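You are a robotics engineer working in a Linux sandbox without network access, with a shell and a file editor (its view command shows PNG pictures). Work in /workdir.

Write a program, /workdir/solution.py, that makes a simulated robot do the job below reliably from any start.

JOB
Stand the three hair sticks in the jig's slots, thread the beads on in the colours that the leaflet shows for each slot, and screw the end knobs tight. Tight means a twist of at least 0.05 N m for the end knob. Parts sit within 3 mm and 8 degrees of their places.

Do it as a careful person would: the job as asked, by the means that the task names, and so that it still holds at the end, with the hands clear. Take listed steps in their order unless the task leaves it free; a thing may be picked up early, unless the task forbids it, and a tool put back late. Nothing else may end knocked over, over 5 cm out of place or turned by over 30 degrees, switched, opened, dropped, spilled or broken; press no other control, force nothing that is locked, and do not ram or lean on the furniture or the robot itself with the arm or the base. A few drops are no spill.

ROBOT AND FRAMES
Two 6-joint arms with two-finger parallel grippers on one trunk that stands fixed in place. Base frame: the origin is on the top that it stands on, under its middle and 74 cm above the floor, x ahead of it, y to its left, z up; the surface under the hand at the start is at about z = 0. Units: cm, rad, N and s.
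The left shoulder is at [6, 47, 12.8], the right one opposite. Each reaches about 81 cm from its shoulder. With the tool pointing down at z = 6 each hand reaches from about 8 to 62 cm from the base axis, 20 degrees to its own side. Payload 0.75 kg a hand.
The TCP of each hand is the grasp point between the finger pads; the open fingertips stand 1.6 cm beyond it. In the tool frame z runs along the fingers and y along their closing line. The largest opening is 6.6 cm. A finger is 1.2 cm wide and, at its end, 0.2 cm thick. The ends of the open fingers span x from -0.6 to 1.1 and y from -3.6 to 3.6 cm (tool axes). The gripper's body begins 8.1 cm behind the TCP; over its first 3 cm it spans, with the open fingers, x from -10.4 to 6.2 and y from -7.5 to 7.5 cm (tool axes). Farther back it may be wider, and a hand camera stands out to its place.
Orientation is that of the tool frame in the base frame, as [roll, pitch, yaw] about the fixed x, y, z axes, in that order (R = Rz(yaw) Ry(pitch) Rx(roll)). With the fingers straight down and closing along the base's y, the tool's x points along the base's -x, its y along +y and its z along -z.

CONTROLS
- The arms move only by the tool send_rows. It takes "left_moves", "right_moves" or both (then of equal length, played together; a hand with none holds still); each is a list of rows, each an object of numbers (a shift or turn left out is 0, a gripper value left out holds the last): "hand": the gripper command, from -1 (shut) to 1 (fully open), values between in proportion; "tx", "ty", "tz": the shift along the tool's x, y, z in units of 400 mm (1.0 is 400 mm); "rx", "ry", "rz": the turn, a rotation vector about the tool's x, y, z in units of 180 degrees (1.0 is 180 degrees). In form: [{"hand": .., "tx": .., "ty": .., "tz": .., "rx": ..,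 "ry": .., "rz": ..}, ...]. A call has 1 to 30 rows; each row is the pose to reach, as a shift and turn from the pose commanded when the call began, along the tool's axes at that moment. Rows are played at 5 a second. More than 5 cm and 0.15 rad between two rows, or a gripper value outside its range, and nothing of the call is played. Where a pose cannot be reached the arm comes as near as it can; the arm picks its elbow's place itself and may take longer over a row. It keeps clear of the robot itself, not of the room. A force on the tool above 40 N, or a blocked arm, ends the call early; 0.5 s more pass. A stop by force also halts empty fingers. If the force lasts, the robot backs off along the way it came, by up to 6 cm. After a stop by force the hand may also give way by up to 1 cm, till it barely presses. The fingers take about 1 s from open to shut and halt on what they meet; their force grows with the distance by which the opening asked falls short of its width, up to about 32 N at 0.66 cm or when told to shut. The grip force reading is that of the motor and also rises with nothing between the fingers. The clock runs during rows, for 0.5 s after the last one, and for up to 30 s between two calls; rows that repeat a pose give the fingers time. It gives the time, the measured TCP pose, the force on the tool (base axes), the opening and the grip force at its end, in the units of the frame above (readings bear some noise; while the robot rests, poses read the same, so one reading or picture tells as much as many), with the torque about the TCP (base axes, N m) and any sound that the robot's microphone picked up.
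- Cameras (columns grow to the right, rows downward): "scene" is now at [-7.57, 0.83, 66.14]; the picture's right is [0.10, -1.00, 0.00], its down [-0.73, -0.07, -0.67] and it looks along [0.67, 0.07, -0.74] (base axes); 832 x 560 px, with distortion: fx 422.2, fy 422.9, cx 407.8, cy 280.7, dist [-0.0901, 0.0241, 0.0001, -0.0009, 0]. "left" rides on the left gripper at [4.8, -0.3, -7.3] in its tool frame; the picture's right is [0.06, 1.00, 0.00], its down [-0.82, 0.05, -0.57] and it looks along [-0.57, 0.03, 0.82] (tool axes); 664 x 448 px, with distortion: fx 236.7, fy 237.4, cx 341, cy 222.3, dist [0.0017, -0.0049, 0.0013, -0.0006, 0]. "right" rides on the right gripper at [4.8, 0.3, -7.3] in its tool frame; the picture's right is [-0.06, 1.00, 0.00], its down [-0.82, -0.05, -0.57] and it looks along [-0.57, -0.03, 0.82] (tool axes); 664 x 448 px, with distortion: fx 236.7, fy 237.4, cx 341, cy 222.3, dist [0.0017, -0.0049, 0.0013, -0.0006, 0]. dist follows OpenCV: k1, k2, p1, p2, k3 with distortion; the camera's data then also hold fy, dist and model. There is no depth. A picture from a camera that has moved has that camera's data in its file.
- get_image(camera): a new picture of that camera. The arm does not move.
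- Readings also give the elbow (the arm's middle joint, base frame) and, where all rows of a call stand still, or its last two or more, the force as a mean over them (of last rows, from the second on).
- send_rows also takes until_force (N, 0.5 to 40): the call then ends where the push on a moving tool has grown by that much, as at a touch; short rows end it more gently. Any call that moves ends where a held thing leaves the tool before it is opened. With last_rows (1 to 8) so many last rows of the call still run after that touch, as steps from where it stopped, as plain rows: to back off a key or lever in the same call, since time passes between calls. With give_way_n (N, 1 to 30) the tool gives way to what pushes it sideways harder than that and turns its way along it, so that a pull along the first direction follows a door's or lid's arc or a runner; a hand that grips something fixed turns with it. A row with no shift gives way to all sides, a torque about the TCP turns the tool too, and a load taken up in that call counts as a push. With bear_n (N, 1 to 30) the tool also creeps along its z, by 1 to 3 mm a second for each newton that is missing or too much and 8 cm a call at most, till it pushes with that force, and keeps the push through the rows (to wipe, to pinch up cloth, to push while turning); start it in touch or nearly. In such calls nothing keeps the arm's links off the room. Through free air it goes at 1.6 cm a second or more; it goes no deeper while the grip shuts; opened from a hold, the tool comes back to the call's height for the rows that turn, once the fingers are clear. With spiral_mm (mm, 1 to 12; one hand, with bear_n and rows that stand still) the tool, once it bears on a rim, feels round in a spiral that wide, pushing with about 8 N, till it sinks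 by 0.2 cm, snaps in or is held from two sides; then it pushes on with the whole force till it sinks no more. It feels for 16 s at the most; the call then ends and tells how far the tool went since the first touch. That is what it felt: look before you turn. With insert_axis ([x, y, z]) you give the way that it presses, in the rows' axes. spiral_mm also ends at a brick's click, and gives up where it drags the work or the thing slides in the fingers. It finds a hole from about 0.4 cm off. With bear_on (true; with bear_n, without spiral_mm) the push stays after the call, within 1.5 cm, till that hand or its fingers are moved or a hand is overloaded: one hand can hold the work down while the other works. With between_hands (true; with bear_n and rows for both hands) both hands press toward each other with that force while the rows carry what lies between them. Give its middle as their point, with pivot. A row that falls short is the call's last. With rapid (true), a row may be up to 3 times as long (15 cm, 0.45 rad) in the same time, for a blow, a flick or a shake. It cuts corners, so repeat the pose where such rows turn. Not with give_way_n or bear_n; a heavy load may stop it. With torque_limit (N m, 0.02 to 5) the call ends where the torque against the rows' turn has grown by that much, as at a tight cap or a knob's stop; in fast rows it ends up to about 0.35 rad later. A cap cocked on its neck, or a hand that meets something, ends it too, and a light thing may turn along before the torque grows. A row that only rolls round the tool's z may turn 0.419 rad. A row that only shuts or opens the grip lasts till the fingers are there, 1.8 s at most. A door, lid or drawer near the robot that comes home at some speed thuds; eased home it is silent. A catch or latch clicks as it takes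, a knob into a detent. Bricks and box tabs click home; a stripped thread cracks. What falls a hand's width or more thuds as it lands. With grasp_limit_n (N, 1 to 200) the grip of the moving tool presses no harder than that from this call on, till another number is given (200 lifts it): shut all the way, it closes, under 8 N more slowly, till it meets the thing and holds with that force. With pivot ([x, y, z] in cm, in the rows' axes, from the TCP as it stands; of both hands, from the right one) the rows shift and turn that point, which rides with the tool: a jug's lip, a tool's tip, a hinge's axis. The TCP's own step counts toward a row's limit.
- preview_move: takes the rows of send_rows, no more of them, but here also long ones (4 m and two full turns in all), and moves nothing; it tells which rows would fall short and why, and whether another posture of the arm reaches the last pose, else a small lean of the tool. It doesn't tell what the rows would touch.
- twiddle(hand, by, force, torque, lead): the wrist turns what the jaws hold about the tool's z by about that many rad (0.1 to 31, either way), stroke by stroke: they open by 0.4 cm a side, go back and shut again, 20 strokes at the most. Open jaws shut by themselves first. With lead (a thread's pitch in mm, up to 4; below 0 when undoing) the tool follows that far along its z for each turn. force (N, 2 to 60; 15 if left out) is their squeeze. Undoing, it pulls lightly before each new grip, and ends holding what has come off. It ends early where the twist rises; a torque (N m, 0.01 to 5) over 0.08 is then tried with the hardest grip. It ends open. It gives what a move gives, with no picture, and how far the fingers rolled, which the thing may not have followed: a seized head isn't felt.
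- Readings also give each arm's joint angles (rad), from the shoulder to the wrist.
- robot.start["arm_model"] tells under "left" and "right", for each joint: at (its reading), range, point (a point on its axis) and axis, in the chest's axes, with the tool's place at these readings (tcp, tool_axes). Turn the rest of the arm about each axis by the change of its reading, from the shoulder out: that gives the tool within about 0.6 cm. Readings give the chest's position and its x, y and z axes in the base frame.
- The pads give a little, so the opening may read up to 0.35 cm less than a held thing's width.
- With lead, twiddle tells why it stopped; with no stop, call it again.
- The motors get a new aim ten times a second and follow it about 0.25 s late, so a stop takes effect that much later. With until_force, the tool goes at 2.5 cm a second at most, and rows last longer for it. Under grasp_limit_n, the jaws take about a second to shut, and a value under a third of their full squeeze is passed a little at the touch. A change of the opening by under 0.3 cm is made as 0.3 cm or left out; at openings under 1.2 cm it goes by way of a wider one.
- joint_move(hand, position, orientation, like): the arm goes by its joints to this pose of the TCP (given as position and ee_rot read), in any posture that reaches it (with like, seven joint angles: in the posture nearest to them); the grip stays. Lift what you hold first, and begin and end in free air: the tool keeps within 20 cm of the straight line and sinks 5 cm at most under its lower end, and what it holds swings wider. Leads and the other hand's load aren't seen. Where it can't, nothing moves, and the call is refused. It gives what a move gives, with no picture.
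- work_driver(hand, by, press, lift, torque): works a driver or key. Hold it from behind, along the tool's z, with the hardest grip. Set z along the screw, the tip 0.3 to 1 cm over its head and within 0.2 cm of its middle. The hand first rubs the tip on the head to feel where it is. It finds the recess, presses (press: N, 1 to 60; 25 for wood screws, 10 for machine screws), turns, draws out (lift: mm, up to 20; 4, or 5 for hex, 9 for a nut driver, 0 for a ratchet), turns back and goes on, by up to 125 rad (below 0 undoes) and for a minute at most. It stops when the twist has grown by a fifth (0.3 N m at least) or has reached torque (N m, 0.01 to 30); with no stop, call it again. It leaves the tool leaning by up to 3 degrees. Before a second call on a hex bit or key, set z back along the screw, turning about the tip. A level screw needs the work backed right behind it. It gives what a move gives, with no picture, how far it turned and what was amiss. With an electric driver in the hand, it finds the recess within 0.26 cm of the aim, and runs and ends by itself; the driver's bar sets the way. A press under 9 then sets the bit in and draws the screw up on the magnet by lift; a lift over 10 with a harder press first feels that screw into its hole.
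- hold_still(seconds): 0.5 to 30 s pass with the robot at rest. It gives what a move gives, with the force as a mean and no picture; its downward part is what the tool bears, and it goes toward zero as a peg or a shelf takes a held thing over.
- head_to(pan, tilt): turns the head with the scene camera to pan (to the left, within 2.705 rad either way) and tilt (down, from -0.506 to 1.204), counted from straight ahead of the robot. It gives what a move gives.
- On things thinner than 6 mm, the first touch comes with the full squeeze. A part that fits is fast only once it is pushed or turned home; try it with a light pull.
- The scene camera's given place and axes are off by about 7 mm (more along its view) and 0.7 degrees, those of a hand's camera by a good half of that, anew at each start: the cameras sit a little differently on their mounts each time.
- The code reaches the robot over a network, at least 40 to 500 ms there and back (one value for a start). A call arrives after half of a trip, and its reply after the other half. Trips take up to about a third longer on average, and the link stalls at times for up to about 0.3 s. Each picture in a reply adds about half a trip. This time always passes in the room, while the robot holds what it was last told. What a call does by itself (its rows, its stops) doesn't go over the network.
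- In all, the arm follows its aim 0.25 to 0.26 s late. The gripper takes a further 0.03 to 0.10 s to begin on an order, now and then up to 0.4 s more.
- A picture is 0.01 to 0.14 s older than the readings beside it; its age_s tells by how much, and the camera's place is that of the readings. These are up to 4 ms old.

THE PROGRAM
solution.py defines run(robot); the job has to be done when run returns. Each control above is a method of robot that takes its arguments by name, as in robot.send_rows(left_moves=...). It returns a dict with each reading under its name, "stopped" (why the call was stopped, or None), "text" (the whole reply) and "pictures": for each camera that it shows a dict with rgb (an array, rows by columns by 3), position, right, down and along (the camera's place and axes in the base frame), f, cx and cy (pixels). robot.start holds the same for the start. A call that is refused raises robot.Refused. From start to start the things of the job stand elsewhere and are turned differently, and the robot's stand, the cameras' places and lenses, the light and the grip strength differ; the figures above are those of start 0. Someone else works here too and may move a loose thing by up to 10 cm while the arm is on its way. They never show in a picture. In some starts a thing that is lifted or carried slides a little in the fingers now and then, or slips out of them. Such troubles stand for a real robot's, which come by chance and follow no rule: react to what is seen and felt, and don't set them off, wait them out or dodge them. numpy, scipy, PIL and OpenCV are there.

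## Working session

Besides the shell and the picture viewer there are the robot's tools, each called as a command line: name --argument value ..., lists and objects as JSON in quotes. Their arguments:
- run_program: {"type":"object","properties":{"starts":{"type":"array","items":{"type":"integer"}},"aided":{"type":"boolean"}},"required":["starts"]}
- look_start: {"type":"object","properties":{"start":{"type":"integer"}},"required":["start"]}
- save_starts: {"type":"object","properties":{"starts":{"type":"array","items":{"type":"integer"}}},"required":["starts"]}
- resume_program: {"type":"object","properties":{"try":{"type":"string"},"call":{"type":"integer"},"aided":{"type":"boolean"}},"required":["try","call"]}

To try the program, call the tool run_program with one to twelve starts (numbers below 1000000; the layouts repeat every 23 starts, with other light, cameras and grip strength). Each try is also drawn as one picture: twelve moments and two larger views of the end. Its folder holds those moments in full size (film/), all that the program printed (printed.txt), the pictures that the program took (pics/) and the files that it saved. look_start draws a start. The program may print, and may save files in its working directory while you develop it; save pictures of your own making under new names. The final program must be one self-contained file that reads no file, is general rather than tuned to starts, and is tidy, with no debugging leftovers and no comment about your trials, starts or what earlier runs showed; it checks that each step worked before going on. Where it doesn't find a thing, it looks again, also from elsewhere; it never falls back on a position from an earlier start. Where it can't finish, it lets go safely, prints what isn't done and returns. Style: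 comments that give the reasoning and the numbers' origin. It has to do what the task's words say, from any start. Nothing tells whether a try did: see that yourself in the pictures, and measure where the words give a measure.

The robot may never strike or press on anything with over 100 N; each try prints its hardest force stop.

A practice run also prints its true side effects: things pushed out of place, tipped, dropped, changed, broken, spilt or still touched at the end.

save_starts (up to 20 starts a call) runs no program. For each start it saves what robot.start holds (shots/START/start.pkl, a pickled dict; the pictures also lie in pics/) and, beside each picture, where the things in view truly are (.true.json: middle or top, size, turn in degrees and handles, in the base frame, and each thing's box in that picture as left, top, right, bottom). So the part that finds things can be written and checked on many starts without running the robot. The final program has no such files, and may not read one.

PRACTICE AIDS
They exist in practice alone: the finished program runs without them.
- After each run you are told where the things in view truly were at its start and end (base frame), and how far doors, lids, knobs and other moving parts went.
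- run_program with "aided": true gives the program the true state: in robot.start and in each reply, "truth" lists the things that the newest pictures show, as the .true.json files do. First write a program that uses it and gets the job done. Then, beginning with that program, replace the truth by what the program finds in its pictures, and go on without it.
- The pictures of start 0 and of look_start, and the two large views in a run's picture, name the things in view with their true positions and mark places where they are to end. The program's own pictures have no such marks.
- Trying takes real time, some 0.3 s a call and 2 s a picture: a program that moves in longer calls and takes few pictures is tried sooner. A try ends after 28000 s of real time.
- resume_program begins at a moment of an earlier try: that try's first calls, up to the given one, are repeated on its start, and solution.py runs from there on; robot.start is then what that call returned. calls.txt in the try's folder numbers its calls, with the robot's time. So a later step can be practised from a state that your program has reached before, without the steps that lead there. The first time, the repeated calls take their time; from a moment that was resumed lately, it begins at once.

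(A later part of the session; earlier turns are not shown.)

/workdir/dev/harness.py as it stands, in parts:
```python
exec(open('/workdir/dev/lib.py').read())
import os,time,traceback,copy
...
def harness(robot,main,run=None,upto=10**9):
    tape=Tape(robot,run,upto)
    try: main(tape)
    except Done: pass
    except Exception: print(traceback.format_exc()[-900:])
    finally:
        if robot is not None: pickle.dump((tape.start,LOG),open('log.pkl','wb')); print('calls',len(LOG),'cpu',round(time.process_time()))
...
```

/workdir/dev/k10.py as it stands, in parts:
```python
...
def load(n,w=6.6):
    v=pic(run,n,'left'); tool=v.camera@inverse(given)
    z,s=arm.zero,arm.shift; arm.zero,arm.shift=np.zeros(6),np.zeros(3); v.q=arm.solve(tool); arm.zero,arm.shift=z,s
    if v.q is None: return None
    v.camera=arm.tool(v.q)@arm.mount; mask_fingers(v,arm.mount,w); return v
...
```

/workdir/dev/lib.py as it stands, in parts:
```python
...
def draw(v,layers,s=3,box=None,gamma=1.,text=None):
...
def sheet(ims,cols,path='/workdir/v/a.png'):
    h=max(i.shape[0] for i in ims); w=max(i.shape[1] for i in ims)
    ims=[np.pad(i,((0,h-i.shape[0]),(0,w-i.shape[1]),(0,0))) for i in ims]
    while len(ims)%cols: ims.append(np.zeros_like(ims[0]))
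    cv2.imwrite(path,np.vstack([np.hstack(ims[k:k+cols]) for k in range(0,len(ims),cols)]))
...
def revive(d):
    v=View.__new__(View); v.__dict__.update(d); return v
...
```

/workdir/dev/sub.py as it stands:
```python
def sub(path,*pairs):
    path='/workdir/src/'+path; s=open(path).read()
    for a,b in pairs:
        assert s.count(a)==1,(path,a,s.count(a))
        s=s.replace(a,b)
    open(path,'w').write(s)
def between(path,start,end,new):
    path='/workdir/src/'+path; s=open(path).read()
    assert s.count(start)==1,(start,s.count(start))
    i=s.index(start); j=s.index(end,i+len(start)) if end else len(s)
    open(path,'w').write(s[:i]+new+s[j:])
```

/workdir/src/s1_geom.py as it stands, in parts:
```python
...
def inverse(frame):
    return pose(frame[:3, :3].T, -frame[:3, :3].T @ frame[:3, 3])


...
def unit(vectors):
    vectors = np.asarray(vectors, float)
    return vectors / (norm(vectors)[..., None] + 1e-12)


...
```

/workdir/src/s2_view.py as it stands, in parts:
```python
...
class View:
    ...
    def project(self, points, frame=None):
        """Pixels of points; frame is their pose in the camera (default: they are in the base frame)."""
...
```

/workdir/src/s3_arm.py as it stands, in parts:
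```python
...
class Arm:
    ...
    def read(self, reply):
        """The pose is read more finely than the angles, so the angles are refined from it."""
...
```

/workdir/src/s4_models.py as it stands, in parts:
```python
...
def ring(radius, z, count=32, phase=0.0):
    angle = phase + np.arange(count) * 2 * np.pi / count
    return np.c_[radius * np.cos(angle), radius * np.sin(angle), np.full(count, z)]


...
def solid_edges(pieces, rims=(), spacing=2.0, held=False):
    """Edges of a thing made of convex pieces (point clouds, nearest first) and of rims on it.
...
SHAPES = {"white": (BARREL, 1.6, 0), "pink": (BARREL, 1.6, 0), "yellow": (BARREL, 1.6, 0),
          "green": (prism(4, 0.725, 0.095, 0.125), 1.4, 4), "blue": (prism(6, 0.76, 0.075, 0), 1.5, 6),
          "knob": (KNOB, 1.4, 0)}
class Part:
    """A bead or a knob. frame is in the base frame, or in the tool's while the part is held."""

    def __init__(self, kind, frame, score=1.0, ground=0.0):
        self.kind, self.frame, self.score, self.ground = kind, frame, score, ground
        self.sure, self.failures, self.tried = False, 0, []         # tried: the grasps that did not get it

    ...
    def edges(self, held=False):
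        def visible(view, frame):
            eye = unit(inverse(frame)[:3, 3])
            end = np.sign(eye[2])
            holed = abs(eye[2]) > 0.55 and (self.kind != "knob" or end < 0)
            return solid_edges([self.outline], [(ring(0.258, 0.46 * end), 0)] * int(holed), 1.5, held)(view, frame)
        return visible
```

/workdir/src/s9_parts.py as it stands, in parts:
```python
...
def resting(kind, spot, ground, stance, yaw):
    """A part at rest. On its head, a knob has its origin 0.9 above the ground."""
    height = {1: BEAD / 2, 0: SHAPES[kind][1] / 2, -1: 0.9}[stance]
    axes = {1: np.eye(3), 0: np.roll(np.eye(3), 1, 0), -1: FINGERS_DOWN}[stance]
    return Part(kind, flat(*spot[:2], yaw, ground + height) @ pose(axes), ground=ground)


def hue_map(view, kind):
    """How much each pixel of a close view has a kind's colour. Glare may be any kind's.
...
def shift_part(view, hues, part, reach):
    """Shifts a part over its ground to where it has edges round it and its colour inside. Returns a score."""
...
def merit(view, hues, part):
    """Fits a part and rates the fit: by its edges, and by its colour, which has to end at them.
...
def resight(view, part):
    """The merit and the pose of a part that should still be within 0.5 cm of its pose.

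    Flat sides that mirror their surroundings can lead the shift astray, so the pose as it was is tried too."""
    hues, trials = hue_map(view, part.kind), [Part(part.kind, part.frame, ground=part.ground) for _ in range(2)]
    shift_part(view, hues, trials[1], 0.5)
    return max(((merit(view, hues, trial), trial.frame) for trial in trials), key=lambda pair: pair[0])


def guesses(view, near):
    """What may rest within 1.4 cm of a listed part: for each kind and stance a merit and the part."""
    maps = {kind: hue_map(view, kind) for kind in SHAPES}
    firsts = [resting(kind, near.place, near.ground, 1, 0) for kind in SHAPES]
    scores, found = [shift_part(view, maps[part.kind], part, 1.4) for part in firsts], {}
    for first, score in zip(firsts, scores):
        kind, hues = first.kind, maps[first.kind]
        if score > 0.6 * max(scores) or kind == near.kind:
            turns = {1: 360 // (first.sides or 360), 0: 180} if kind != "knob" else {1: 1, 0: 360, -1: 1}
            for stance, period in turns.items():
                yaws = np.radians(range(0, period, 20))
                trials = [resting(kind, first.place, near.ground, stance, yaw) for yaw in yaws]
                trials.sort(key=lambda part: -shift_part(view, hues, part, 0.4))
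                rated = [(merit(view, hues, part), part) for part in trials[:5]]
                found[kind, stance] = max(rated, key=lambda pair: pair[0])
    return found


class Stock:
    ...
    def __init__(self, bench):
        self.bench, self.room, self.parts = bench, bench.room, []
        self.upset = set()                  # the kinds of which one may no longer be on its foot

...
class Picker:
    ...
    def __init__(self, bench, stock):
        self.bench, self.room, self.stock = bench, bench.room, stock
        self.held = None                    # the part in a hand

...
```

```bash
cd /workdir; cat > dev/k12.py <<'E'
exec(open('/workdir/dev/harness.py').read())
note=lambda *a:None
S=[]
for f in sorted(glob.glob('/workdir/idv/*.pkl')):
    for d in pickle.load(open(f,'rb')):
        if d['old'][0] and d['old'][1] in('green','blue'):
            d['view']['image']=d['view']['image'].astype('f4'); S.append((d['run'][4:]+':%d'%d['n'],d['view'],d['old'][1],d['old'][2],d['ground']))
class U(pickle.Unpickler):
    def persistent_load(s,n): return globals()[n]
for run,c,v,p in U(open('/workdir/idv/close.bin','rb')).load():
    if p.sides: S.append((run[4:]+':c%d'%c,v.__dict__,p.kind,p.frame,p.ground))
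for n,d in pickle.load(open('v/k10.pkl','rb')).items():
    if n>560: S.append(('119:%d'%n,d,'green',resting('green',(10.8,2.5),0.,1,0).frame,0.))
pickle.dump(S,open('v/k12.pkl','wb')); print(len(S))
E
python dev/k12.py; cat > dev/k13.py <<'E'
exec(open('/workdir/dev/lib.py').read())
S=pickle.load(open('v/k12.pkl','rb')); T=[-1]
HULLS={k:ConvexHull(s[0]) for k,s in SHAPES.items()}
def edges(self, held=False):
    def visible(view, frame):
        eye = unit(inverse(frame)[:3, 3]); end = np.sign(eye[2])
        holed = abs(eye[2]) > 0.55 and (self.kind != "knob" or end < 0)
        o=self.outline
        if self.sides and not held:
            h=HULLS[self.kind]; o=o[np.unique(h.simplices[h.equations[:,:3]@eye>T[0]])]
        return solid_edges([o], [(ring(0.258, 0.46 * end), 0)] * int(holed), 1.5, held)(view, frame)
    return visible
Part.edges=edges
ims=[]
for name,d,kind,frame,ground in S:
    v=revive(d); row=[]; hues=hue_map(v,kind)
    for t in (-2,.3,.45,.6):
        T[0]=t; first=resting(kind,frame[:3,3],ground,1,0); shift_part(v,hues,first,1.); r={}
        for stance,period in ((1,360//first.sides),(0,180)):
            trials=[resting(kind,first.place,ground,stance,y) for y in np.radians(range(0,period,20))]
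            trials.sort(key=lambda p:-shift_part(v,hues,p,.4))
            r[stance]=max([(merit(v,hues,p),p) for p in trials[:5]],key=lambda a:a[0])
        row.append('%.2f/%.2f %s'%(r[1][0],r[0][0],(r[1][1].place-frame[:3,3]).round(2)))
    print('%-14s %s %d'%(name,kind[:2],round(frame[2,2])),' | '.join(row),flush=True)
E
python dev/k13.py
```

```text
115
start10:237    gr 1 1.01/0.61 [ 0.    0.   -0.01] | 0.99/0.61 [-0.  0.  0.] | 0.96/0.45 [-0.01  0.01  0.02] | 0.96/0.43 [-0.01  0.01  0.02]
start10:269    bl 1 0.92/0.43 [-0.01  0.   -0.02] | 0.96/0.48 [ 0.   -0.    0.02] | 0.96/0.58 [ 0.   -0.    0.02] | 0.94/0.49 [0.   0.   0.04]
start10:379    gr 1 1.02/0.71 [ 0.   -0.   -0.01] | 1.00/0.52 [-0.03 -0.01  0.03] | 1.05/0.52 [-0.02 -0.01  0.03] | 1.05/0.52 [-0.02 -0.01  0.03]
start10:391    gr 1 1.06/0.72 [ 0.   -0.01 -0.01] | 1.01/0.44 [-0.02  0.    0.01] | 1.01/0.44 [-0.02  0.    0.01] | 1.01/0.34 [-0.02  0.    0.01]
start10:441    bl 1 0.80/0.56 [0.01 0.   0.  ] | 0.93/0.57 [0.   0.   0.02] | 0.93/0.56 [0.   0.   0.02] | 0.92/0.63 [ 0.01 -0.02  0.01]
start11:226    gr 1 1.01/0.53 [-0.    0.01 -0.01] | 0.78/0.56 [-0.    0.04 -0.03] | 0.99/0.42 [-0.    0.02  0.01] | 1.02/0.57 [-0.03  0.03  0.02]
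start11:252    bl 1 0.76/0.57 [-0.   -0.03 -0.02] | 1.03/0.61 [-0.02  0.01  0.02] | 1.03/0.73 [-0.02  0.01  0.02] | 1.05/0.70 [-0.02  0.    0.03]
start11:380    gr 1 1.13/0.56 [-0.   -0.01 -0.02] | 0.79/0.55 [-0.01  0.02  0.01] | 0.92/0.42 [-0.02 -0.    0.02] | 0.92/0.55 [-0.02 -0.    0.02]
start11:431    bl 1 0.95/0.57 [ 0.01 -0.01 -0.01] | 0.80/0.53 [-0.01 -0.    0.03] | 0.80/0.66 [-0.01 -0.    0.03] | 0.87/0.52 [0.01 0.04 0.04]
start5:224     gr 1 1.09/0.57 [ 0.   -0.   -0.01] | 0.84/0.52 [-0.    0.02  0.03] | 1.06/0.62 [-0.    0.01  0.02] | 0.98/0.43 [0.01 0.   0.01]
start5:250     bl 1 0.76/0.62 [-0.01 -0.03 -0.01] | 0.87/0.55 [-0.    0.02  0.03] | 1.03/0.59 [-0.01  0.03  0.04] | 1.03/0.59 [-0.    0.03  0.05]
start5:357     gr 1 0.85/0.47 [0.   0.   0.01] | 0.99/0.59 [0.02 0.02 0.04] | 1.00/0.59 [0.02 0.02 0.03] | 1.00/0.50 [0.02 0.02 0.03]
start5:423     bl 1 1.05/0.42 [ 0. -0. -0.] | 0.98/0.52 [ 0.01 -0.01 -0.02] | 1.08/0.55 [-0.    0.03  0.04] | 1.07/0.59 [-0.    0.02  0.06]
start6:228     gr 1 1.12/0.75 [-0.    0.    0.01] | 1.05/0.75 [-0. -0.  0.] | 1.05/0.77 [-0. -0.  0.] | 1.05/0.55 [-0. -0.  0.]
start6:254     bl 1 1.04/0.45 [ 0.01 -0.   -0.01] | 0.94/0.51 [-0.    0.02  0.03] | 1.01/0.64 [-0.01  0.01  0.02] | 0.83/0.59 [0.   0.01 0.02]
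start6:360     gr 1 1.14/0.72 [ 0.01  0.   -0.01] | 1.16/0.57 [0.01 0.01 0.01] | 1.16/0.57 [0.01 0.01 0.01] | 1.16/0.54 [0.01 0.01 0.01]
start6:413     bl 1 1.03/0.38 [ 0.01 -0.   -0.01] | 0.93/0.63 [-0.02  0.01  0.03] | 1.06/0.64 [-0.01  0.01  0.03] | 0.98/0.59 [-0.01  0.01  0.04]
start7:233     gr 1 1.06/0.55 [ 0.   -0.   -0.01] | 1.05/0.50 [ 0.01 -0.   -0.01] | 1.05/0.50 [ 0.01 -0.   -0.01] | 1.05/0.48 [ 0.01 -0.   -0.01]
start7:259     bl 1 1.06/0.41 [ 0.    0.   -0.01] | 1.06/0.45 [-0.    0.01  0.  ] | 1.06/0.45 [-0.    0.01  0.  ] | 0.86/0.55 [-0.01  0.02  0.02]
start7:367     gr 1 0.90/0.51 [0.01 0.01 0.  ] | 0.77/0.56 [-0.03  0.04  0.01] | 0.77/0.56 [-0.03  0.04  0.01] | 0.77/0.54 [-0.03  0.04  0.01]
start7:418     bl 1 1.05/0.36 [ 0.   -0.   -0.01] | 0.99/0.49 [-0.01  0.01  0.02] | 0.99/0.46 [-0.01  0.01  0.02] | 0.94/0.54 [-0.    0.01  0.03]
start1:232     gr 1 1.00/0.48 [-0.  0.  0.] | 0.97/0.56 [-0.03  0.01  0.01] | 0.89/0.43 [-0.01  0.03  0.03] | 0.92/0.38 [-0.01  0.    0.04]
start1:248     gr 1 1.00/0.59 [0.   0.   0.02] | 0.97/0.47 [-0.    0.05  0.05] | 0.97/0.47 [-0.    0.05  0.05] | 0.97/0.47 [-0.    0.05  0.05]
start1:263     gr 1 1.20/0.77 [ 0.   -0.   -0.01] | 1.18/0.61 [ 0.   -0.01 -0.02] | 1.18/0.61 [ 0.   -0.01 -0.02] | 1.18/0.54 [ 0.   -0.01 -0.02]
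start1:290     bl 1 0.95/0.39 [-0.    0.   -0.01] | 0.88/0.50 [-0.01  0.    0.  ] | 0.88/0.45 [-0.01  0.    0.  ] | 0.87/0.43 [-0.01  0.01  0.02]
start1:306     bl 1 0.51/0.62 [ 0.01 -0.23  0.02] | 0.75/0.32 [-0.06  0.01  0.04] | 0.75/0.46 [-0.06  0.01  0.04] | 0.76/0.51 [-0.04  0.02  0.04]
start1:450     gr 1 1.09/0.65 [0. 0. 0.] | 0.91/0.41 [0.02 0.04 0.05] | 0.91/0.43 [0.02 0.04 0.05] | 0.91/0.63 [0.02 0.04 0.05]
start1:467     gr 1 1.07/0.47 [-0.    0.    0.01] | 0.90/0.37 [-0.01  0.02  0.04] | 0.90/0.54 [-0.01  0.02  0.04] | 0.90/0.67 [-0.01  0.02  0.04]
start11:290    gr 1 1.09/0.57 [-0. -0.  0.] | 0.90/0.45 [0.   0.02 0.02] | 0.90/0.55 [0.   0.02 0.02] | 0.90/0.75 [0.   0.02 0.02]
start11:307    gr 0 0.52/0.86 [-0.05 -0.16 -0.08] | 0.60/0.72 [ 0.02  0.06 -0.11] | 0.62/0.92 [ 0.02  0.06 -0.1 ] | 0.62/0.97 [ 0.02  0.06 -0.1 ]
start11:322    gr 1 0.71/0.46 [0.01 0.   0.02] | 0.83/0.54 [0.01 0.01 0.01] | 0.85/0.51 [0.   0.03 0.04] | 0.80/0.53 [0.01 0.02 0.05]
start11:349    gr 1 1.09/0.64 [ 0.    0.   -0.01] | 0.97/0.48 [ 0.02  0.03 -0.01] | 0.97/0.46 [ 0.02  0.03 -0.01] | 0.97/0.58 [ 0.02  0.03 -0.01]
start11:378    bl 1 0.90/0.51 [ 0.02 -0.01 -0.02] | 0.83/0.55 [ 0.02 -0.04 -0.02] | 0.77/0.70 [ 0.   -0.01  0.  ] | 0.78/0.73 [ 0.04 -0.05  0.  ]
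start11:393    bl 1 0.81/0.58 [ 0.01 -0.   -0.02] | 0.99/0.60 [-0.02  0.01  0.02] | 0.99/0.73 [-0.02  0.01  0.02] | 0.99/0.67 [-0.02  0.    0.03]
start11:587    gr 0 0.74/0.54 [ 0.08 -0.05 -0.14] | 0.96/0.59 [ 0.06 -0.04 -0.12] | 0.96/0.59 [ 0.06 -0.04 -0.12] | 0.96/0.54 [ 0.06 -0.04 -0.12]
start11:602    gr 0 0.43/0.74 [ 0.13 -0.17 -0.1 ] | 0.52/0.67 [ 0.13 -0.16 -0.09] | 0.64/0.94 [-0.09 -0.02 -0.1 ] | 0.66/0.82 [-0.07 -0.06 -0.1 ]
start11:617    gr 0 0.69/0.48 [-0.09 -0.03 -0.12] | 0.77/0.45 [-0.09 -0.01 -0.08] | 0.90/0.40 [-0.11 -0.01 -0.09] | 0.90/0.53 [-0.11 -0.01 -0.09]
start11:633    gr 0 0.57/0.77 [ 0.02  0.05 -0.1 ] | 0.66/0.97 [-0.04  0.11 -0.1 ] | 0.66/1.00 [-0.04  0.11 -0.1 ] | 0.66/0.86 [-0.04  0.11 -0.1 ]
start11:648    gr 0 0.44/0.95 [-0.01 -0.07 -0.1 ] | 0.64/0.75 [ 0.07  0.   -0.12] | 0.64/0.99 [ 0.07  0.02 -0.09] | 0.51/0.72 [-0.04 -0.12 -0.07]
start11:663    gr 0 0.78/0.61 [ 0.04 -0.06 -0.12] | 0.85/0.43 [ 0.05 -0.05 -0.12] | 0.83/0.64 [-0.01 -0.05 -0.08] | 0.83/0.66 [-0.01 -0.05 -0.08]
start11:671    gr 1 0.92/0.46 [ 0.02  0.01 -0.01] | 0.92/0.34 [ 0.03  0.01 -0.  ] | 0.90/0.45 [0.02 0.03 0.02] | 0.90/0.44 [0.02 0.03 0.02]
start11:689    gr 0 0.57/0.86 [-0.06 -0.05 -0.15] | 0.55/0.69 [-0.04 -0.06 -0.14] | 0.80/0.92 [-0.06 -0.03 -0.13] | 0.73/0.92 [-0.06 -0.06 -0.1 ]
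start11:704    gr 0 0.57/0.85 [-0.04 -0.15 -0.08] | 0.65/0.98 [ 0.09  0.01 -0.1 ] | 0.58/0.94 [-0.02 -0.12 -0.08] | 0.60/0.70 [-0.02 -0.12 -0.08]
start11:719    gr 1 0.94/0.57 [-0. -0. -0.] | 0.96/0.50 [ 0.03  0.02 -0.01] | 0.95/0.45 [0.02 0.02 0.  ] | 0.95/0.65 [0.02 0.02 0.  ]
start11:799    bl 0 0.50/0.81 [ 0.11  0.04 -0.17] | 0.50/0.81 [ 0.14  0.03 -0.16] | 0.46/0.63 [ 0.09  0.14 -0.19] | 0.52/0.66 [ 0.13  0.18 -0.2 ]
start11:814    bl 0 0.42/0.58 [-0.06  0.1  -0.14] | 0.36/0.58 [-0.09  0.13 -0.14] | 0.38/0.63 [ 0.14  0.08 -0.13] | 0.41/0.87 [-0.01  0.14 -0.14]
start11:829    bl 1 0.98/0.32 [0.01 0.01 0.  ] | 0.95/0.34 [-0.01  0.01  0.02] | 0.96/0.45 [-0.03 -0.    0.06] | 1.04/0.64 [-0.01  0.01  0.08]
start6:226     gr 1 1.12/0.76 [-0. -0. -0.] | 1.09/0.57 [-0.   -0.    0.01] | 1.09/0.68 [-0.   -0.    0.01] | 1.09/0.49 [-0.   -0.    0.01]
start6:241     gr 1 1.04/0.75 [-0.01 -0.   -0.  ] | 1.05/0.54 [-0.    0.01  0.01] | 1.05/0.53 [-0.    0.01  0.01] | 1.05/0.49 [-0.    0.01  0.01]
start6:267     bl 1 1.01/0.54 [ 0.01 -0.   -0.01] | 0.92/0.57 [0.   0.02 0.02] | 0.92/0.57 [0.   0.02 0.02] | 0.85/0.50 [0.02 0.03 0.02]
start6:282     bl 1 0.89/0.38 [ 0.01 -0.01 -0.01] | 0.97/0.41 [-0.    0.01  0.02] | 0.97/0.59 [-0.    0.01  0.02] | 1.00/0.57 [-0.01  0.01  0.03]
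start6:444     gr 0 0.62/0.79 [ 0.22  0.08 -0.11] | 0.58/0.93 [ 0.07  0.01 -0.12] | 0.61/0.91 [ 0.1   0.03 -0.1 ] | 0.61/1.03 [ 0.1   0.03 -0.1 ]
start6:460     gr 1 1.10/0.54 [-0.  0.  0.] | 1.04/0.46 [-0.02  0.02  0.02] | 1.04/0.46 [-0.02  0.02  0.02] | 1.04/0.45 [-0.02  0.02  0.02]
start6:478     gr 1 1.09/0.53 [ 0.    0.   -0.01] | 1.04/0.62 [ 0.    0.   -0.01] | 1.05/0.58 [-0.01  0.    0.02] | 1.05/0.56 [ 0.    0.01 -0.  ]
start10:529    bl 1 0.90/0.43 [-0. -0.  0.] | 0.88/0.47 [-0.01  0.01  0.03] | 0.88/0.47 [-0.01  0.01  0.03] | 0.96/0.49 [ 0.   -0.01  0.01]
start10:545    bl 1 0.75/0.45 [-0.05 -0.01 -0.05] | 0.78/0.44 [-0.02 -0.03 -0.05] | 0.86/0.51 [-0.03 -0.    0.  ] | 0.81/0.62 [-0.05  0.   -0.  ]
start10:878    gr 1 1.15/0.63 [ 0. -0. -0.] | 1.11/0.52 [ 0.01 -0.01 -0.01] | 1.11/0.48 [ 0.01 -0.01 -0.01] | 1.11/0.58 [ 0.01 -0.01 -0.01]
start10:894    gr 0 0.61/0.96 [-0.02  0.02 -0.11] | 0.65/0.94 [-0.01  0.02 -0.11] | 0.53/0.90 [-0.01 -0.03 -0.11] | 0.53/0.94 [-0.03 -0.04 -0.11]
start10:912    gr 0 0.57/0.77 [ 0.01 -0.1  -0.1 ] | 0.60/0.78 [-0.02  0.04 -0.1 ] | 0.60/0.78 [-0.02  0.04 -0.1 ] | 0.60/0.80 [-0.02  0.04 -0.1 ]
start10:929    gr 1 0.80/0.47 [ 0.01 -0.01 -0.01] | 1.02/0.50 [-0.    0.    0.02] | 1.02/0.53 [-0.    0.    0.02] | 1.02/0.52 [-0.    0.    0.02]
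start10:945    gr 1 1.01/0.53 [-0.   -0.    0.01] | 1.04/0.64 [-0.01 -0.    0.02] | 1.04/0.64 [-0.01 -0.    0.02] | 1.04/0.66 [-0.01 -0.    0.02]
start10:1482   bl 1 0.89/0.53 [ 0.02 -0.02 -0.03] | 0.86/0.49 [ 0.01 -0.01 -0.02] | 0.86/0.51 [ 0.01 -0.01 -0.02] | 0.89/0.55 [-0.01 -0.01 -0.02]
start10:1484   bl 1 0.89/0.39 [ 0. -0. -0.] | 0.77/0.66 [ 0.05  0.05 -0.  ] | 0.95/0.52 [0.02 0.03 0.  ] | 1.07/0.66 [0.02 0.02 0.03]
start2:517     bl 1 0.62/0.48 [-0.12 -0.01  0.  ] | 0.87/0.42 [-0.02  0.02  0.02] | 0.87/0.46 [-0.02  0.02  0.02] | 0.97/0.52 [-0.01 -0.01  0.03]
start2:535     bl 0 0.46/0.95 [ 0.02 -0.02 -0.11] | 0.49/1.03 [-0.2   0.03 -0.09] | 0.49/1.03 [-0.2   0.03 -0.09] | 0.41/0.98 [-0.17  0.01 -0.11]
start2:550     bl 0 0.59/0.98 [ 0.06  0.02 -0.18] | 0.56/0.96 [-0.09  0.17 -0.18] | 0.56/0.96 [-0.09  0.17 -0.18] | 0.53/0.98 [-0.08  0.16 -0.17]
start2:565     bl 1 0.90/0.50 [0. 0. 0.] | 0.95/0.54 [-0.02  0.02  0.04] | 0.95/0.54 [-0.02  0.02  0.04] | 0.88/0.56 [-0.03  0.    0.04]
start2:600     bl 1 0.51/0.13 [ 0.02  0.04 -0.  ] | 0.51/0.13 [ 0.02  0.04 -0.  ] | 0.51/0.19 [ 0.02  0.04 -0.  ] | 0.51/0.30 [ 0.02  0.04 -0.  ]
start2:615     bl 1 0.98/0.44 [ 0.  0. -0.] | 0.99/0.38 [ 0.01 -0.01  0.  ] | 0.99/0.57 [ 0.01 -0.01  0.  ] | 0.98/0.51 [ 0.01 -0.01  0.02]
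start2:768     gr 1 1.02/0.65 [-0.    0.   -0.02] | 1.01/0.59 [ 0.01 -0.    0.01] | 1.01/0.59 [ 0.01 -0.    0.01] | 1.01/0.51 [ 0.01 -0.    0.01]
start2:783     gr 1 1.10/0.72 [-0.01 -0.01  0.  ] | 1.05/0.53 [-0.   -0.01 -0.01] | 1.05/0.52 [-0.   -0.01 -0.01] | 1.05/0.37 [-0.   -0.01 -0.01]
start2:800     gr 1 1.01/0.63 [-0.  0.  0.] | 1.05/0.69 [-0.  0.  0.] | 1.05/0.69 [-0.  0.  0.] | 1.05/0.73 [-0.  0.  0.]
start2:818     gr 1 1.13/0.67 [ 0. -0. -0.] | 1.12/0.54 [ 0.01 -0.   -0.01] | 1.12/0.58 [ 0.01 -0.   -0.01] | 1.12/0.64 [ 0.01 -0.   -0.01]
start3:357     bl 1 0.93/0.34 [-0.02 -0.01 -0.01] | 1.09/0.61 [-0.01  0.02  0.03] | 1.09/0.61 [-0.01  0.02  0.03] | 1.09/0.63 [-0.01  0.02  0.05]
start3:372     bl 1 1.01/0.31 [-0.    0.    0.01] | 0.98/0.37 [-0.02  0.    0.04] | 0.98/0.41 [-0.02  0.    0.04] | 1.02/0.48 [-0.01 -0.    0.06]
start3:385     bl 1 1.06/0.41 [-0.   -0.    0.01] | 0.90/0.46 [-0.01 -0.01  0.03] | 0.95/0.61 [-0.   -0.    0.02] | 0.92/0.67 [-0.01 -0.01  0.03]
start3:514     gr 1 1.03/0.56 [ 0.   -0.01 -0.03] | 1.01/0.54 [-0.01 -0.01 -0.01] | 1.04/0.37 [-0.02 -0.   -0.  ] | 1.04/0.44 [-0.02 -0.   -0.  ]
start3:531     gr 1 0.93/0.72 [0. 0. 0.] | 0.84/0.69 [-0.   -0.01  0.02] | 0.84/0.69 [-0.   -0.01  0.02] | 0.84/0.77 [-0.   -0.01  0.02]
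start3:546     gr 1 1.02/0.53 [ 0.01  0.   -0.  ] | 1.01/0.49 [-0.    0.    0.01] | 1.02/0.52 [-0.01  0.01  0.03] | 1.02/0.49 [-0.01  0.01  0.03]
start3:562     gr 0 0.69/0.98 [-0.29  0.29 -0.08] | 0.66/0.96 [-0.3   0.3  -0.08] | 0.50/0.98 [-0.1   0.37 -0.11] | 0.51/1.03 [-0.05  0.29 -0.12]
start3:568     gr 0 0.57/0.92 [-0.19  0.47 -0.12] | 0.57/0.87 [-0.35  0.26 -0.11] | 0.57/0.87 [-0.35  0.26 -0.11] | 0.57/0.90 [-0.35  0.26 -0.11]
start3:589     gr 0 0.66/0.86 [ 0.12  0.08 -0.07] | 0.50/0.77 [ 0.05  0.07 -0.06] | 0.50/0.77 [ 0.05  0.07 -0.06] | 0.50/0.89 [ 0.05  0.07 -0.06]
start3:604     gr 0 0.83/1.17 [ 0.   -0.11 -0.08] | 0.78/1.05 [ 0.   -0.1  -0.08] | 0.79/1.06 [-0.   -0.1  -0.08] | 0.79/0.63 [-0.   -0.1  -0.08]
start3:619     gr 1 1.16/0.63 [-0. -0.  0.] | 1.13/0.51 [ 0.01 -0.   -0.  ] | 1.13/0.58 [ 0.01 -0.   -0.  ] | 1.13/0.52 [ 0.01 -0.   -0.  ]
start5:461     bl 1 0.89/0.34 [ 0.01 -0.02 -0.04] | 0.75/0.38 [-0.02 -0.03 -0.02] | 0.88/0.62 [-0.02  0.01  0.04] | 0.90/0.55 [-0.02  0.01  0.02]
start5:476     bl 1 0.98/0.34 [-0.   -0.   -0.01] | 0.99/0.31 [-0.    0.    0.01] | 0.97/0.57 [-0.    0.01  0.03] | 1.03/0.55 [-0.    0.    0.05]
start5:492     bl 1 0.91/0.38 [-0. -0.  0.] | 0.91/0.38 [-0. -0.  0.] | 0.91/0.37 [-0. -0.  0.] | 0.91/0.45 [-0. -0.  0.]
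start5:507     bl 1 0.95/0.46 [ 0.01 -0.01 -0.02] | 1.01/0.35 [-0.01  0.02  0.03] | 1.01/0.50 [-0.01  0.02  0.03] | 1.03/0.54 [-0.01  0.01  0.03]
start5:601     gr 1 0.99/0.59 [-0.  0.  0.] | 0.95/0.55 [-0.    0.    0.01] | 0.87/0.43 [-0.01  0.    0.01] | 0.92/0.40 [-0.    0.01  0.01]
start5:618     gr 1 1.12/0.52 [-0. -0. -0.] | 0.95/0.77 [-0. -0.  0.] | 0.99/0.77 [-0.   -0.    0.01] | 0.99/0.72 [-0.   -0.    0.01]
start5:633     gr 1 1.11/0.67 [-0.   -0.   -0.01] | 1.05/0.62 [ 0.  0. -0.] | 0.92/0.51 [0.   0.01 0.01] | 0.92/0.53 [0.   0.01 0.01]
start5:649     gr 0 0.70/1.11 [ 0.1  -0.05 -0.12] | 0.75/1.04 [ 0.12 -0.03 -0.12] | 0.71/0.90 [-0.07  0.07 -0.11] | 0.68/0.88 [-0.14  0.05 -0.09]
start5:664     gr 1 0.95/0.54 [ 0.   -0.   -0.01] | 0.92/0.60 [-0.    0.01  0.  ] | 0.92/0.44 [-0.    0.01  0.02] | 0.92/0.39 [-0.    0.01  0.01]
start31:c417   bl 1 0.50/0.37 [-0.13  0.01  0.01] | 0.61/0.48 [0.01 0.01 0.01] | 0.85/0.43 [0.04 0.   0.  ] | 0.85/0.55 [0.04 0.   0.  ]
start31:c427   bl 1 0.54/0.35 [-0.2  -0.09 -0.01] | 0.54/0.40 [ 0.01 -0.08 -0.02] | 0.97/0.41 [-0.02  0.05  0.01] | 0.97/0.37 [-0.02  0.05  0.01]
start31:c437   bl 1 0.68/0.37 [-0.01 -0.01 -0.  ] | 0.68/0.42 [-0.01 -0.01 -0.  ] | 0.80/0.42 [-0.04 -0.   -0.01] | 0.80/0.49 [-0.04 -0.   -0.01]
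start32:c258   bl 1 0.63/0.49 [-0.02  0.03 -0.02] | 0.64/0.28 [-0.    0.04  0.02] | 0.72/0.27 [0.04 0.03 0.03] | 0.72/0.48 [0.04 0.03 0.03]
start32:c269   bl 1 0.67/0.39 [ 0.02  0.01 -0.03] | 0.68/0.36 [0.05 0.05 0.04] | 0.75/0.49 [0.03 0.05 0.04] | 0.74/0.49 [0.03 0.05 0.04]
start32:c280   bl 1 0.66/0.26 [-0.02  0.04 -0.  ] | 0.67/0.27 [-0.    0.05  0.02] | 0.62/0.29 [0.02 0.04 0.04] | 0.72/0.44 [-0.01  0.05  0.04]
start32:c463   bl 1 0.78/0.41 [-0.03 -0.   -0.02] | 0.79/0.44 [-0.03 -0.01 -0.02] | 0.84/0.44 [-0.03  0.04  0.08] | 0.84/0.42 [-0.03  0.04  0.08]
119:563        gr 1 0.51/0.52 [0.21 0.   0.  ] | 0.54/0.47 [ 0.01  0.13 -0.  ] | 0.54/0.18 [ 0.01  0.13 -0.  ] | 0.54/0.36 [ 0.01  0.13 -0.  ]
119:565        gr 1 0.56/0.47 [0.16 0.04 0.01] | 0.57/0.37 [-0.    0.15 -0.01] | 0.57/0.39 [-0.    0.15 -0.01] | 0.57/0.33 [-0.    0.15 -0.01]
119:572        gr 1 0.57/0.47 [-0.02  0.11 -0.02] | 0.56/0.40 [-0.02  0.11 -0.02] | 0.56/0.45 [-0.02  0.11 -0.02] | 0.56/0.43 [-0.02  0.11 -0.02]
119:574        gr 1 0.56/0.44 [ 0.08  0.2  -0.01] | 0.55/0.32 [0.08 0.19 0.01] | 0.55/0.29 [0.08 0.19 0.01] | 0.55/0.31 [0.08 0.19 0.01]
119:577        gr 1 0.74/0.44 [ 0.19  0.11 -0.05] | 0.75/0.52 [ 0.19  0.12 -0.05] | 0.78/0.51 [ 0.17  0.12 -0.04] | 0.86/0.51 [ 0.18  0.16 -0.01]
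119:591        gr 1 0.49/0.53 [ 0.2  -0.02  0.  ] | 0.56/0.42 [0.15 0.03 0.  ] | 0.56/0.45 [0.15 0.03 0.  ] | 0.56/0.45 [0.15 0.03 0.  ]
119:612        gr 1 0.59/0.43 [ 0.04  0.16 -0.01] | 0.60/0.39 [ 0.08  0.19 -0.  ] | 0.60/0.22 [ 0.08  0.19 -0.  ] | 0.60/0.30 [ 0.08  0.19 -0.  ]
119:614        gr 1 0.56/0.54 [ 0.1   0.22 -0.01] | 0.55/0.34 [ 0.09  0.2  -0.01] | 0.55/0.33 [ 0.09  0.2  -0.01] | 0.55/0.31 [ 0.09  0.2  -0.01]
119:639        gr 1 0.53/0.58 [ 0.04  0.15 -0.  ] | 0.53/0.46 [-0.04  0.07 -0.  ] | 0.53/0.46 [-0.04  0.07 -0.  ] | 0.53/0.46 [-0.04  0.07 -0.  ]
119:654        gr 1 0.61/0.51 [0.18 0.01 0.01] | 0.64/0.41 [-0.01  0.1  -0.02] | 0.64/0.39 [-0.01  0.1  -0.02] | 0.64/0.42 [-0.01  0.1  -0.02]
119:657        gr 1 0.65/0.45 [ 0.15  0.14 -0.03] | 0.77/0.53 [ 0.15  0.13 -0.02] | 0.73/0.49 [ 0.13  0.14 -0.02] | 0.91/0.74 [ 0.13  0.18 -0.03]
119:660        gr 1 0.56/0.43 [ 0.18  0.01 -0.  ] | 0.54/0.31 [0.12 0.04 0.  ] | 0.54/0.33 [0.12 0.04 0.  ] | 0.54/0.25 [0.12 0.04 0.  ]
119:662        gr 1 0.59/0.51 [ 0.17  0.01 -0.  ] | 0.65/0.48 [ 0.1   0.03 -0.  ] | 0.65/0.49 [ 0.1   0.03 -0.  ] | 0.65/0.52 [ 0.1   0.03 -0.  ]
119:664        gr 1 0.68/0.44 [ 0.07  0.2  -0.03] | 0.71/0.46 [ 0.06  0.21 -0.05] | 0.76/0.56 [ 0.03  0.24 -0.02] | 0.85/0.55 [ 0.01  0.23 -0.02]
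119:667        gr 1 0.61/0.28 [ 0.1   0.23 -0.01] | 0.63/0.43 [0.18 0.1  0.01] | 0.63/0.30 [0.18 0.1  0.01] | 0.63/0.31 [0.18 0.1  0.01]
```

```bash
cd /workdir; cat > dev/k13.py <<'E'
exec(open('/workdir/dev/lib.py').read())
S=pickle.load(open('v/k12.pkl','rb')); T=[-1]
HULLS={k:ConvexHull(s[0]) for k,s in SHAPES.items()}
def edges(self, held=False):
    def visible(view, frame):
        eye = unit(inverse(frame)[:3, 3]); end = np.sign(eye[2])
        holed = abs(eye[2]) > 0.55 and (self.kind != "knob" or end < 0)
        o=self.outline
        if self.sides and not held:
            if T[0]=='top':
                z=o@self.frame[2,:3]; o=o[z>z.max()-.03]
            elif T[0]=='mid':
                z=o@self.frame[2,:3]; t=o[z>z.max()-.03]; o=t+0.035*np.sign(t)*(1-np.abs(self.frame[2,:3]))-.035*self.frame[2,:3]
            else:
                h=HULLS[self.kind]; o=o[np.unique(h.simplices[h.equations[:,:3]@eye>T[0]])]
        return solid_edges([o], [(ring(0.258, 0.46 * end), 0)] * int(holed), 1.5, held)(view, frame)
    return visible
Part.edges=edges
ims=[]; R=[]
for name,d,kind,frame,ground in S:
    v=revive(d); row=[]; hues=hue_map(v,kind); rr=[]
    for t in (-2,.5,'top','mid'):
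        T[0]=t; first=resting(kind,frame[:3,3],ground,1,0); shift_part(v,hues,first,1.); r={}
        for stance,period in ((1,360//first.sides),(0,180)):
            trials=[resting(kind,first.place,ground,stance,y) for y in np.radians(range(0,period,20))]
            trials.sort(key=lambda p:-shift_part(v,hues,p,.4))
            r[stance]=max([(merit(v,hues,p),p) for p in trials[:5]],key=lambda a:a[0])
        row.append('%.2f/%.2f %s'%(r[1][0],r[0][0],(r[1][1].place-frame[:3,3]).round(2))); rr.append((r[1][0],r[0][0]))
        if t=='top' and name[:3]=='119':
            p=r[1][1]; px=v.project(p.place); ims.append(draw(v,[p.edges()(v,inverse(v.camera)@p.frame)[1]],4,(px[0]-25,px[1]-25,px[0]+25,px[1]+25),text=name))
    R.append(rr)
    if name[:3]=='119' or ':c' in name or min(max(x) for x in rr)<.62: print('%-14s %s %d'%(name,kind[:2],round(frame[2,2])),' | '.join(row),flush=True)
R=np.array(R)[:-15]; up=R[:,0,0]>R[:,0,1]
print('upright',R[up].mean(0).T,'lying',R[~up].mean(0).T,sep='\n')
sheet(ims,5)
E
python dev/k13.py
```

```text
start7:259     bl 1 1.06/0.41 [ 0.    0.   -0.01] | 1.04/0.61 [0.   0.   0.01] | 0.60/0.52 [-0.01  0.01  0.  ] | 0.86/0.62 [-0.02 -0.01  0.03]
start1:306     bl 1 0.51/0.62 [ 0.01 -0.23  0.02] | 0.75/0.54 [-0.06  0.01  0.04] | 0.65/0.58 [-0.06  0.01  0.05] | 0.82/0.48 [-0.06  0.01  0.06]
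start11:689    gr 0 0.57/0.86 [-0.06 -0.05 -0.15] | 0.80/1.00 [-0.06 -0.03 -0.13] | 0.57/0.59 [-0.18 -0.03 -0.11] | 0.50/0.79 [-0.14 -0.12 -0.1 ]
start11:814    bl 0 0.42/0.58 [-0.06  0.1  -0.14] | 0.38/0.63 [ 0.14  0.08 -0.13] | 0.52/0.54 [-0.05  0.19 -0.15] | 0.42/0.79 [ 0.03  0.17 -0.13]
start2:600     bl 1 0.51/0.13 [ 0.02  0.04 -0.  ] | 0.51/0.31 [ 0.02  0.04 -0.  ] | 0.80/0.50 [ 0.09 -0.01 -0.02] | 0.60/0.31 [0.02 0.01 0.  ]
start2:615     bl 1 0.98/0.44 [ 0.  0. -0.] | 0.99/0.50 [ 0.01 -0.01  0.  ] | 0.56/0.56 [-0.    0.03  0.02] | 0.96/0.62 [-0.01 -0.    0.04]
start3:372     bl 1 1.01/0.31 [-0.    0.    0.01] | 0.98/0.41 [-0.02  0.    0.04] | 0.53/0.49 [-0.04  0.05  0.06] | 0.86/0.53 [-0.04  0.02  0.07]
start3:531     gr 1 0.93/0.72 [0. 0. 0.] | 0.84/0.72 [-0.   -0.01  0.02] | 0.53/0.52 [0.02 0.05 0.07] | 0.68/0.52 [0.02 0.01 0.06]
start5:492     bl 1 0.91/0.38 [-0. -0.  0.] | 0.91/0.39 [-0. -0.  0.] | 0.54/0.50 [-0.07  0.01  0.04] | 0.78/0.50 [-0.03 -0.01  0.05]
start31:c417   bl 1 0.50/0.37 [-0.13  0.01  0.01] | 0.85/0.42 [0.04 0.   0.  ] | 0.69/0.58 [ 0.05 -0.01  0.02] | 0.71/0.57 [0.08 0.02 0.04]
start31:c427   bl 1 0.54/0.35 [-0.2  -0.09 -0.01] | 0.97/0.40 [-0.02  0.05  0.01] | 0.77/0.55 [-0.    0.02  0.03] | 0.76/0.60 [0.01 0.08 0.04]
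start31:c437   bl 1 0.68/0.37 [-0.01 -0.01 -0.  ] | 0.80/0.40 [-0.04 -0.   -0.01] | 0.73/0.49 [-0.02 -0.    0.02] | 0.74/0.61 [-0.01  0.03  0.02]
start32:c258   bl 1 0.63/0.49 [-0.02  0.03 -0.02] | 0.73/0.59 [0.   0.05 0.04] | 0.62/0.58 [0.02 0.04 0.04] | 0.74/0.44 [0.05 0.06 0.07]
start32:c269   bl 1 0.67/0.39 [ 0.02  0.01 -0.03] | 0.76/0.49 [0.03 0.04 0.04] | 0.56/0.50 [0.06 0.04 0.05] | 0.82/0.51 [0.05 0.05 0.05]
start32:c280   bl 1 0.66/0.26 [-0.02  0.04 -0.  ] | 0.68/0.52 [0.01 0.07 0.05] | 0.53/0.59 [0.02 0.05 0.05] | 0.89/0.55 [0.02 0.08 0.05]
start32:c463   bl 1 0.78/0.41 [-0.03 -0.   -0.02] | 0.84/0.44 [-0.03  0.04  0.08] | 0.83/0.45 [-0.02  0.01  0.09] | 0.71/0.47 [-0.05  0.05  0.09]
119:563        gr 1 0.51/0.52 [0.21 0.   0.  ] | 0.54/0.21 [ 0.01  0.13 -0.  ] | 0.72/0.58 [0.04 0.15 0.02] | 0.77/0.40 [0.01 0.12 0.03]
119:565        gr 1 0.56/0.47 [0.16 0.04 0.01] | 0.57/0.39 [-0.    0.15 -0.01] | 0.81/0.47 [0.04 0.19 0.01] | 0.79/0.55 [0.   0.16 0.01]
119:572        gr 1 0.57/0.47 [-0.02  0.11 -0.02] | 0.56/0.52 [-0.02  0.11 -0.02] | 0.75/0.51 [0.05 0.15 0.02] | 0.79/0.50 [0.02 0.12 0.03]
119:574        gr 1 0.56/0.44 [ 0.08  0.2  -0.01] | 0.55/0.31 [0.08 0.19 0.01] | 0.81/0.48 [0.09 0.18 0.02] | 0.86/0.60 [ 0.1   0.17 -0.01]
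119:577        gr 1 0.74/0.44 [ 0.19  0.11 -0.05] | 0.81/0.51 [ 0.17  0.15 -0.02] | 0.85/0.39 [ 0.16  0.19 -0.01] | 0.75/0.35 [0.21 0.19 0.  ]
119:591        gr 1 0.49/0.53 [ 0.2  -0.02  0.  ] | 0.56/0.43 [0.15 0.03 0.  ] | 0.61/0.50 [0.03 0.15 0.01] | 0.69/0.47 [0.03 0.13 0.02]
119:612        gr 1 0.59/0.43 [ 0.04  0.16 -0.01] | 0.60/0.36 [ 0.08  0.19 -0.  ] | 0.84/0.42 [0.09 0.15 0.03] | 0.75/0.45 [ 0.07  0.16 -0.01]
119:614        gr 1 0.56/0.54 [ 0.1   0.22 -0.01] | 0.55/0.31 [ 0.09  0.2  -0.01] | 0.84/0.44 [0.12 0.19 0.02] | 0.83/0.49 [ 0.15  0.2  -0.02]
119:639        gr 1 0.53/0.58 [ 0.04  0.15 -0.  ] | 0.53/0.46 [-0.04  0.07 -0.  ] | 0.60/0.49 [0.02 0.13 0.02] | 0.78/0.47 [0.01 0.11 0.02]
119:654        gr 1 0.61/0.51 [0.18 0.01 0.01] | 0.64/0.42 [-0.01  0.1  -0.02] | 0.53/0.52 [0.01 0.13 0.01] | 0.87/0.40 [0.01 0.13 0.02]
119:657        gr 1 0.65/0.45 [ 0.15  0.14 -0.03] | 0.84/0.74 [ 0.14  0.18 -0.03] | 1.00/0.56 [0.15 0.18 0.  ] | 0.89/0.54 [0.12 0.19 0.  ]
119:660        gr 1 0.56/0.43 [ 0.18  0.01 -0.  ] | 0.54/0.33 [0.12 0.04 0.  ] | 0.78/0.43 [0.05 0.15 0.03] | 0.83/0.59 [0.02 0.13 0.01]
119:662        gr 1 0.59/0.51 [ 0.17  0.01 -0.  ] | 0.65/0.48 [ 0.1   0.03 -0.  ] | 0.77/0.58 [0.02 0.16 0.02] | 0.81/0.42 [ 0.01  0.13 -0.01]
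119:664        gr 1 0.68/0.44 [ 0.07  0.2  -0.03] | 0.76/0.56 [ 0.03  0.24 -0.02] | 0.88/0.51 [0.   0.24 0.03] | 0.82/0.60 [0.04 0.25 0.02]
119:667        gr 1 0.61/0.28 [ 0.1   0.23 -0.01] | 0.63/0.31 [0.18 0.1  0.01] | 0.71/0.51 [0.13 0.2  0.01] | 0.76/0.47 [ 0.12  0.19 -0.02]
upright
[[0.94 0.96 0.75 0.86]
 [0.51 0.53 0.55 0.54]]
lying
[[0.57 0.6  0.62 0.57]
 [0.87 0.88 0.76 0.79]]
```

```bash
cd /workdir; cp -r src hist/src_b; cat > dev/e1.py <<'E'
exec(open('dev/sub.py').read())
sub('s4_models.py',
('''    def __init__(self, kind, frame, score=1.0, ground=0.0):
        self.kind, self.frame, self.score, self.ground = kind, frame, score, ground
''','''    def __init__(self, kind, frame, score=1.0, ground=0.0, top_only=False):
        self.kind, self.frame, self.score, self.ground, self.top_only = kind, frame, score, ground, top_only
'''),
('''    def edges(self, held=False):
        def visible(view, frame):
''','''    def looks(self):
        """A copy for each way the part may show: flat sides and bevels can mirror the table and vanish."""
        return [Part(self.kind, self.frame, ground=self.ground, top_only=only) for only in {False, self.sides > 0}]

    def edges(self, held=False):
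        outline, heights = self.outline, self.outline @ self.frame[2, :3]
        if self.top_only:                   # the top face and a third of the bevel round it
            face = outline[heights > heights.max() - 0.03]
            outline = 0.94 * face.mean(0) + 1.055 * (face - face.mean(0))

        def visible(view, frame):
'''),
('return solid_edges([self.outline], [(ring(0.258','return solid_edges([outline], [(ring(0.258'))
sub('s9_parts.py',
('''    hues, trials = hue_map(view, part.kind), [Part(part.kind, part.frame, ground=part.ground) for _ in range(2)]
    shift_part(view, hues, trials[1], 0.5)
    return max(((merit(view, hues, trial), trial.frame) for trial in trials), key=lambda pair: pair[0])
''','''    hues, trials = hue_map(view, part.kind), part.looks()
    for trial in trials:
        shift_part(view, hues, trial, 0.5)
    return max(((merit(view, hues, trial), trial.frame) for trial in trials + part.looks()), key=lambda pair: pair[0])
'''),
('''                yaws = np.radians(range(0, period, 20))
                trials = [resting(kind, first.place, near.ground, stance, yaw) for yaw in yaws]
                trials.sort(key=lambda part: -shift_part(view, hues, part, 0.4))
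                rated = [(merit(view, hues, part), part) for part in trials[:5]]
''','''                yaws, rated = np.radians(range(0, period, 20)), []
                for trials in zip(*(resting(kind, first.place, near.ground, stance, yaw).looks() for yaw in yaws)):
                    likely = sorted(trials, key=lambda part: -shift_part(view, hues, part, 0.4))[:5]
                    rated += [(merit(view, hues, part), part) for part in likely]
'''))
E
python dev/e1.py; cat > dev/k14.py <<'E'
exec(open('/workdir/dev/harness.py').read())
note=lambda *a:None
new=Part.looks; old=lambda self:[Part(self.kind,self.frame,ground=self.ground)]
def cases():
    for f in sorted(glob.glob('/workdir/idv/*.pkl'))[int(sys.argv[1])::2]:
        for d in pickle.load(open(f,'rb')):
            d['view']['image']=d['view']['image'].astype('f4'); yield d['run'][4:]+':%d'%d['n'],revive(d['view']),Part(d['kind2'],d['frame2'],ground=d['ground']),d['old']
    if sys.argv[1]=='0':
        for n,d in pickle.load(open('v/k10.pkl','rb')).items():
            if n>560: yield '119:%d'%n,revive(d),resting('green',(10.8,2.5),0.,1,0),(0,'green')
def top(v,p):
    G=guesses(v,p); r=sorted(G.items(),key=lambda k:-k[1][0]); return [(k,round(float(x[0]),2)) for k,x in r[:2]]
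n=0
for name,v,p,o in cases():
    Part.looks=old; a=top(v,p); Part.looks=new; b=top(v,p); n+=1
    if a[0][0]!=b[0][0] or b[0][1]-a[0][1]>.12 or (a[0][1]-a[1][1])-(b[0][1]-b[1][1])>.15 and b[0][1]-b[1][1]<.2: print(name,o[:2],a,'->',b,flush=True)
print(n)
E
(python dev/k14.py 0 > v/k14a.txt 2>&1 &  python dev/k14.py 1 > v/k14b.txt 2>&1; wait); cat v/k14a.txt v/k14b.txt
```

```text
start11:393 (True, 'blue') [(('blue', 1), 0.75), (('blue', 0), 0.54)] -> [(('blue', 1), 0.95), (('blue', 0), 0.74)]
start11:587 (True, 'green') [(('green', 1), 0.72), (('green', 0), 0.56)] -> [(('green', 1), 0.93), (('green', 0), 0.57)]
start11:602 (True, 'green') [(('green', 0), 0.75), (('green', 1), 0.44)] -> [(('green', 0), 0.98), (('green', 1), 0.53)]
start11:617 (True, 'green') [(('green', 1), 0.67), (('yellow', 0), 0.57)] -> [(('green', 1), 0.93), (('yellow', 0), 0.57)]
start11:633 (True, 'green') [(('green', 0), 0.74), (('green', 1), 0.55)] -> [(('green', 0), 1.02), (('green', 1), 0.57)]
start11:814 (True, 'blue') [(('blue', 0), 0.58), (('blue', 1), 0.41)] -> [(('blue', 0), 0.76), (('blue', 1), 0.41)]
119:563 (0, 'green') [(('green', 0), 0.5), (('yellow', 1), 0.5)] -> [(('green', 1), 0.75), (('green', 0), 0.5)]
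119:565 (0, 'green') [(('green', 1), 0.55), (('green', 0), 0.49)] -> [(('green', 1), 0.79), (('green', 0), 0.49)]
119:572 (0, 'green') [(('green', 1), 0.56), (('green', 0), 0.54)] -> [(('green', 1), 0.76), (('green', 0), 0.54)]
119:574 (0, 'green') [(('green', 1), 0.57), (('yellow', 1), 0.49)] -> [(('green', 1), 0.87), (('green', 0), 0.53)]
119:591 (0, 'green') [(('green', 1), 0.55), (('yellow', 1), 0.5)] -> [(('green', 1), 0.69), (('yellow', 1), 0.5)]
119:612 (0, 'green') [(('green', 1), 0.56), (('green', 0), 0.48)] -> [(('green', 1), 0.71), (('green', 0), 0.48)]
119:614 (0, 'green') [(('green', 1), 0.55), (('green', 0), 0.51)] -> [(('green', 1), 0.81), (('green', 0), 0.51)]
119:639 (0, 'green') [(('green', 0), 0.56), (('green', 1), 0.53)] -> [(('green', 1), 0.71), (('green', 0), 0.56)]
119:654 (0, 'green') [(('green', 1), 0.58), (('yellow', 1), 0.52)] -> [(('green', 1), 0.87), (('yellow', 1), 0.52)]
119:657 (0, 'green') [(('green', 1), 0.64), (('green', 0), 0.43)] -> [(('green', 1), 0.87), (('green', 0), 0.57)]
119:660 (0, 'green') [(('green', 1), 0.53), (('yellow', 0), 0.5)] -> [(('green', 1), 0.81), (('green', 0), 0.5)]
119:662 (0, 'green') [(('green', 1), 0.57), (('green', 0), 0.51)] -> [(('green', 1), 0.79), (('green', 0), 0.55)]
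119:664 (0, 'green') [(('green', 1), 0.68), (('green', 0), 0.44)] -> [(('green', 1), 0.84), (('green', 0), 0.57)]
119:667 (0, 'green') [(('green', 1), 0.63), (('yellow', 1), 0.47)] -> [(('green', 1), 0.77), (('green', 0), 0.53)]
267
start11:252 (True, 'blue') [(('blue', 1), 0.78), (('blue', 0), 0.54)] -> [(('blue', 1), 0.92), (('blue', 0), 0.64)]
start1:306 (True, 'blue') [(('blue', 0), 0.6), (('blue', 1), 0.53)] -> [(('blue', 1), 0.79), (('blue', 0), 0.6)]
start6:555 (False, 'blue') [(('blue', 0), 0.9), (('blue', 1), 0.59)] -> [(('blue', 0), 1.12), (('blue', 1), 0.64)]
start2:517 (np.True_, 'blue') [(('blue', 1), 0.63), (('blue', 0), 0.48)] -> [(('blue', 1), 0.86), (('blue', 0), 0.48)]
start2:1220 (False, 'knob') [(('white', 0), 0.1), (('yellow', 0), 0.09)] -> [(('green', 1), 0.1), (('green', 0), 0.1)]
218
```

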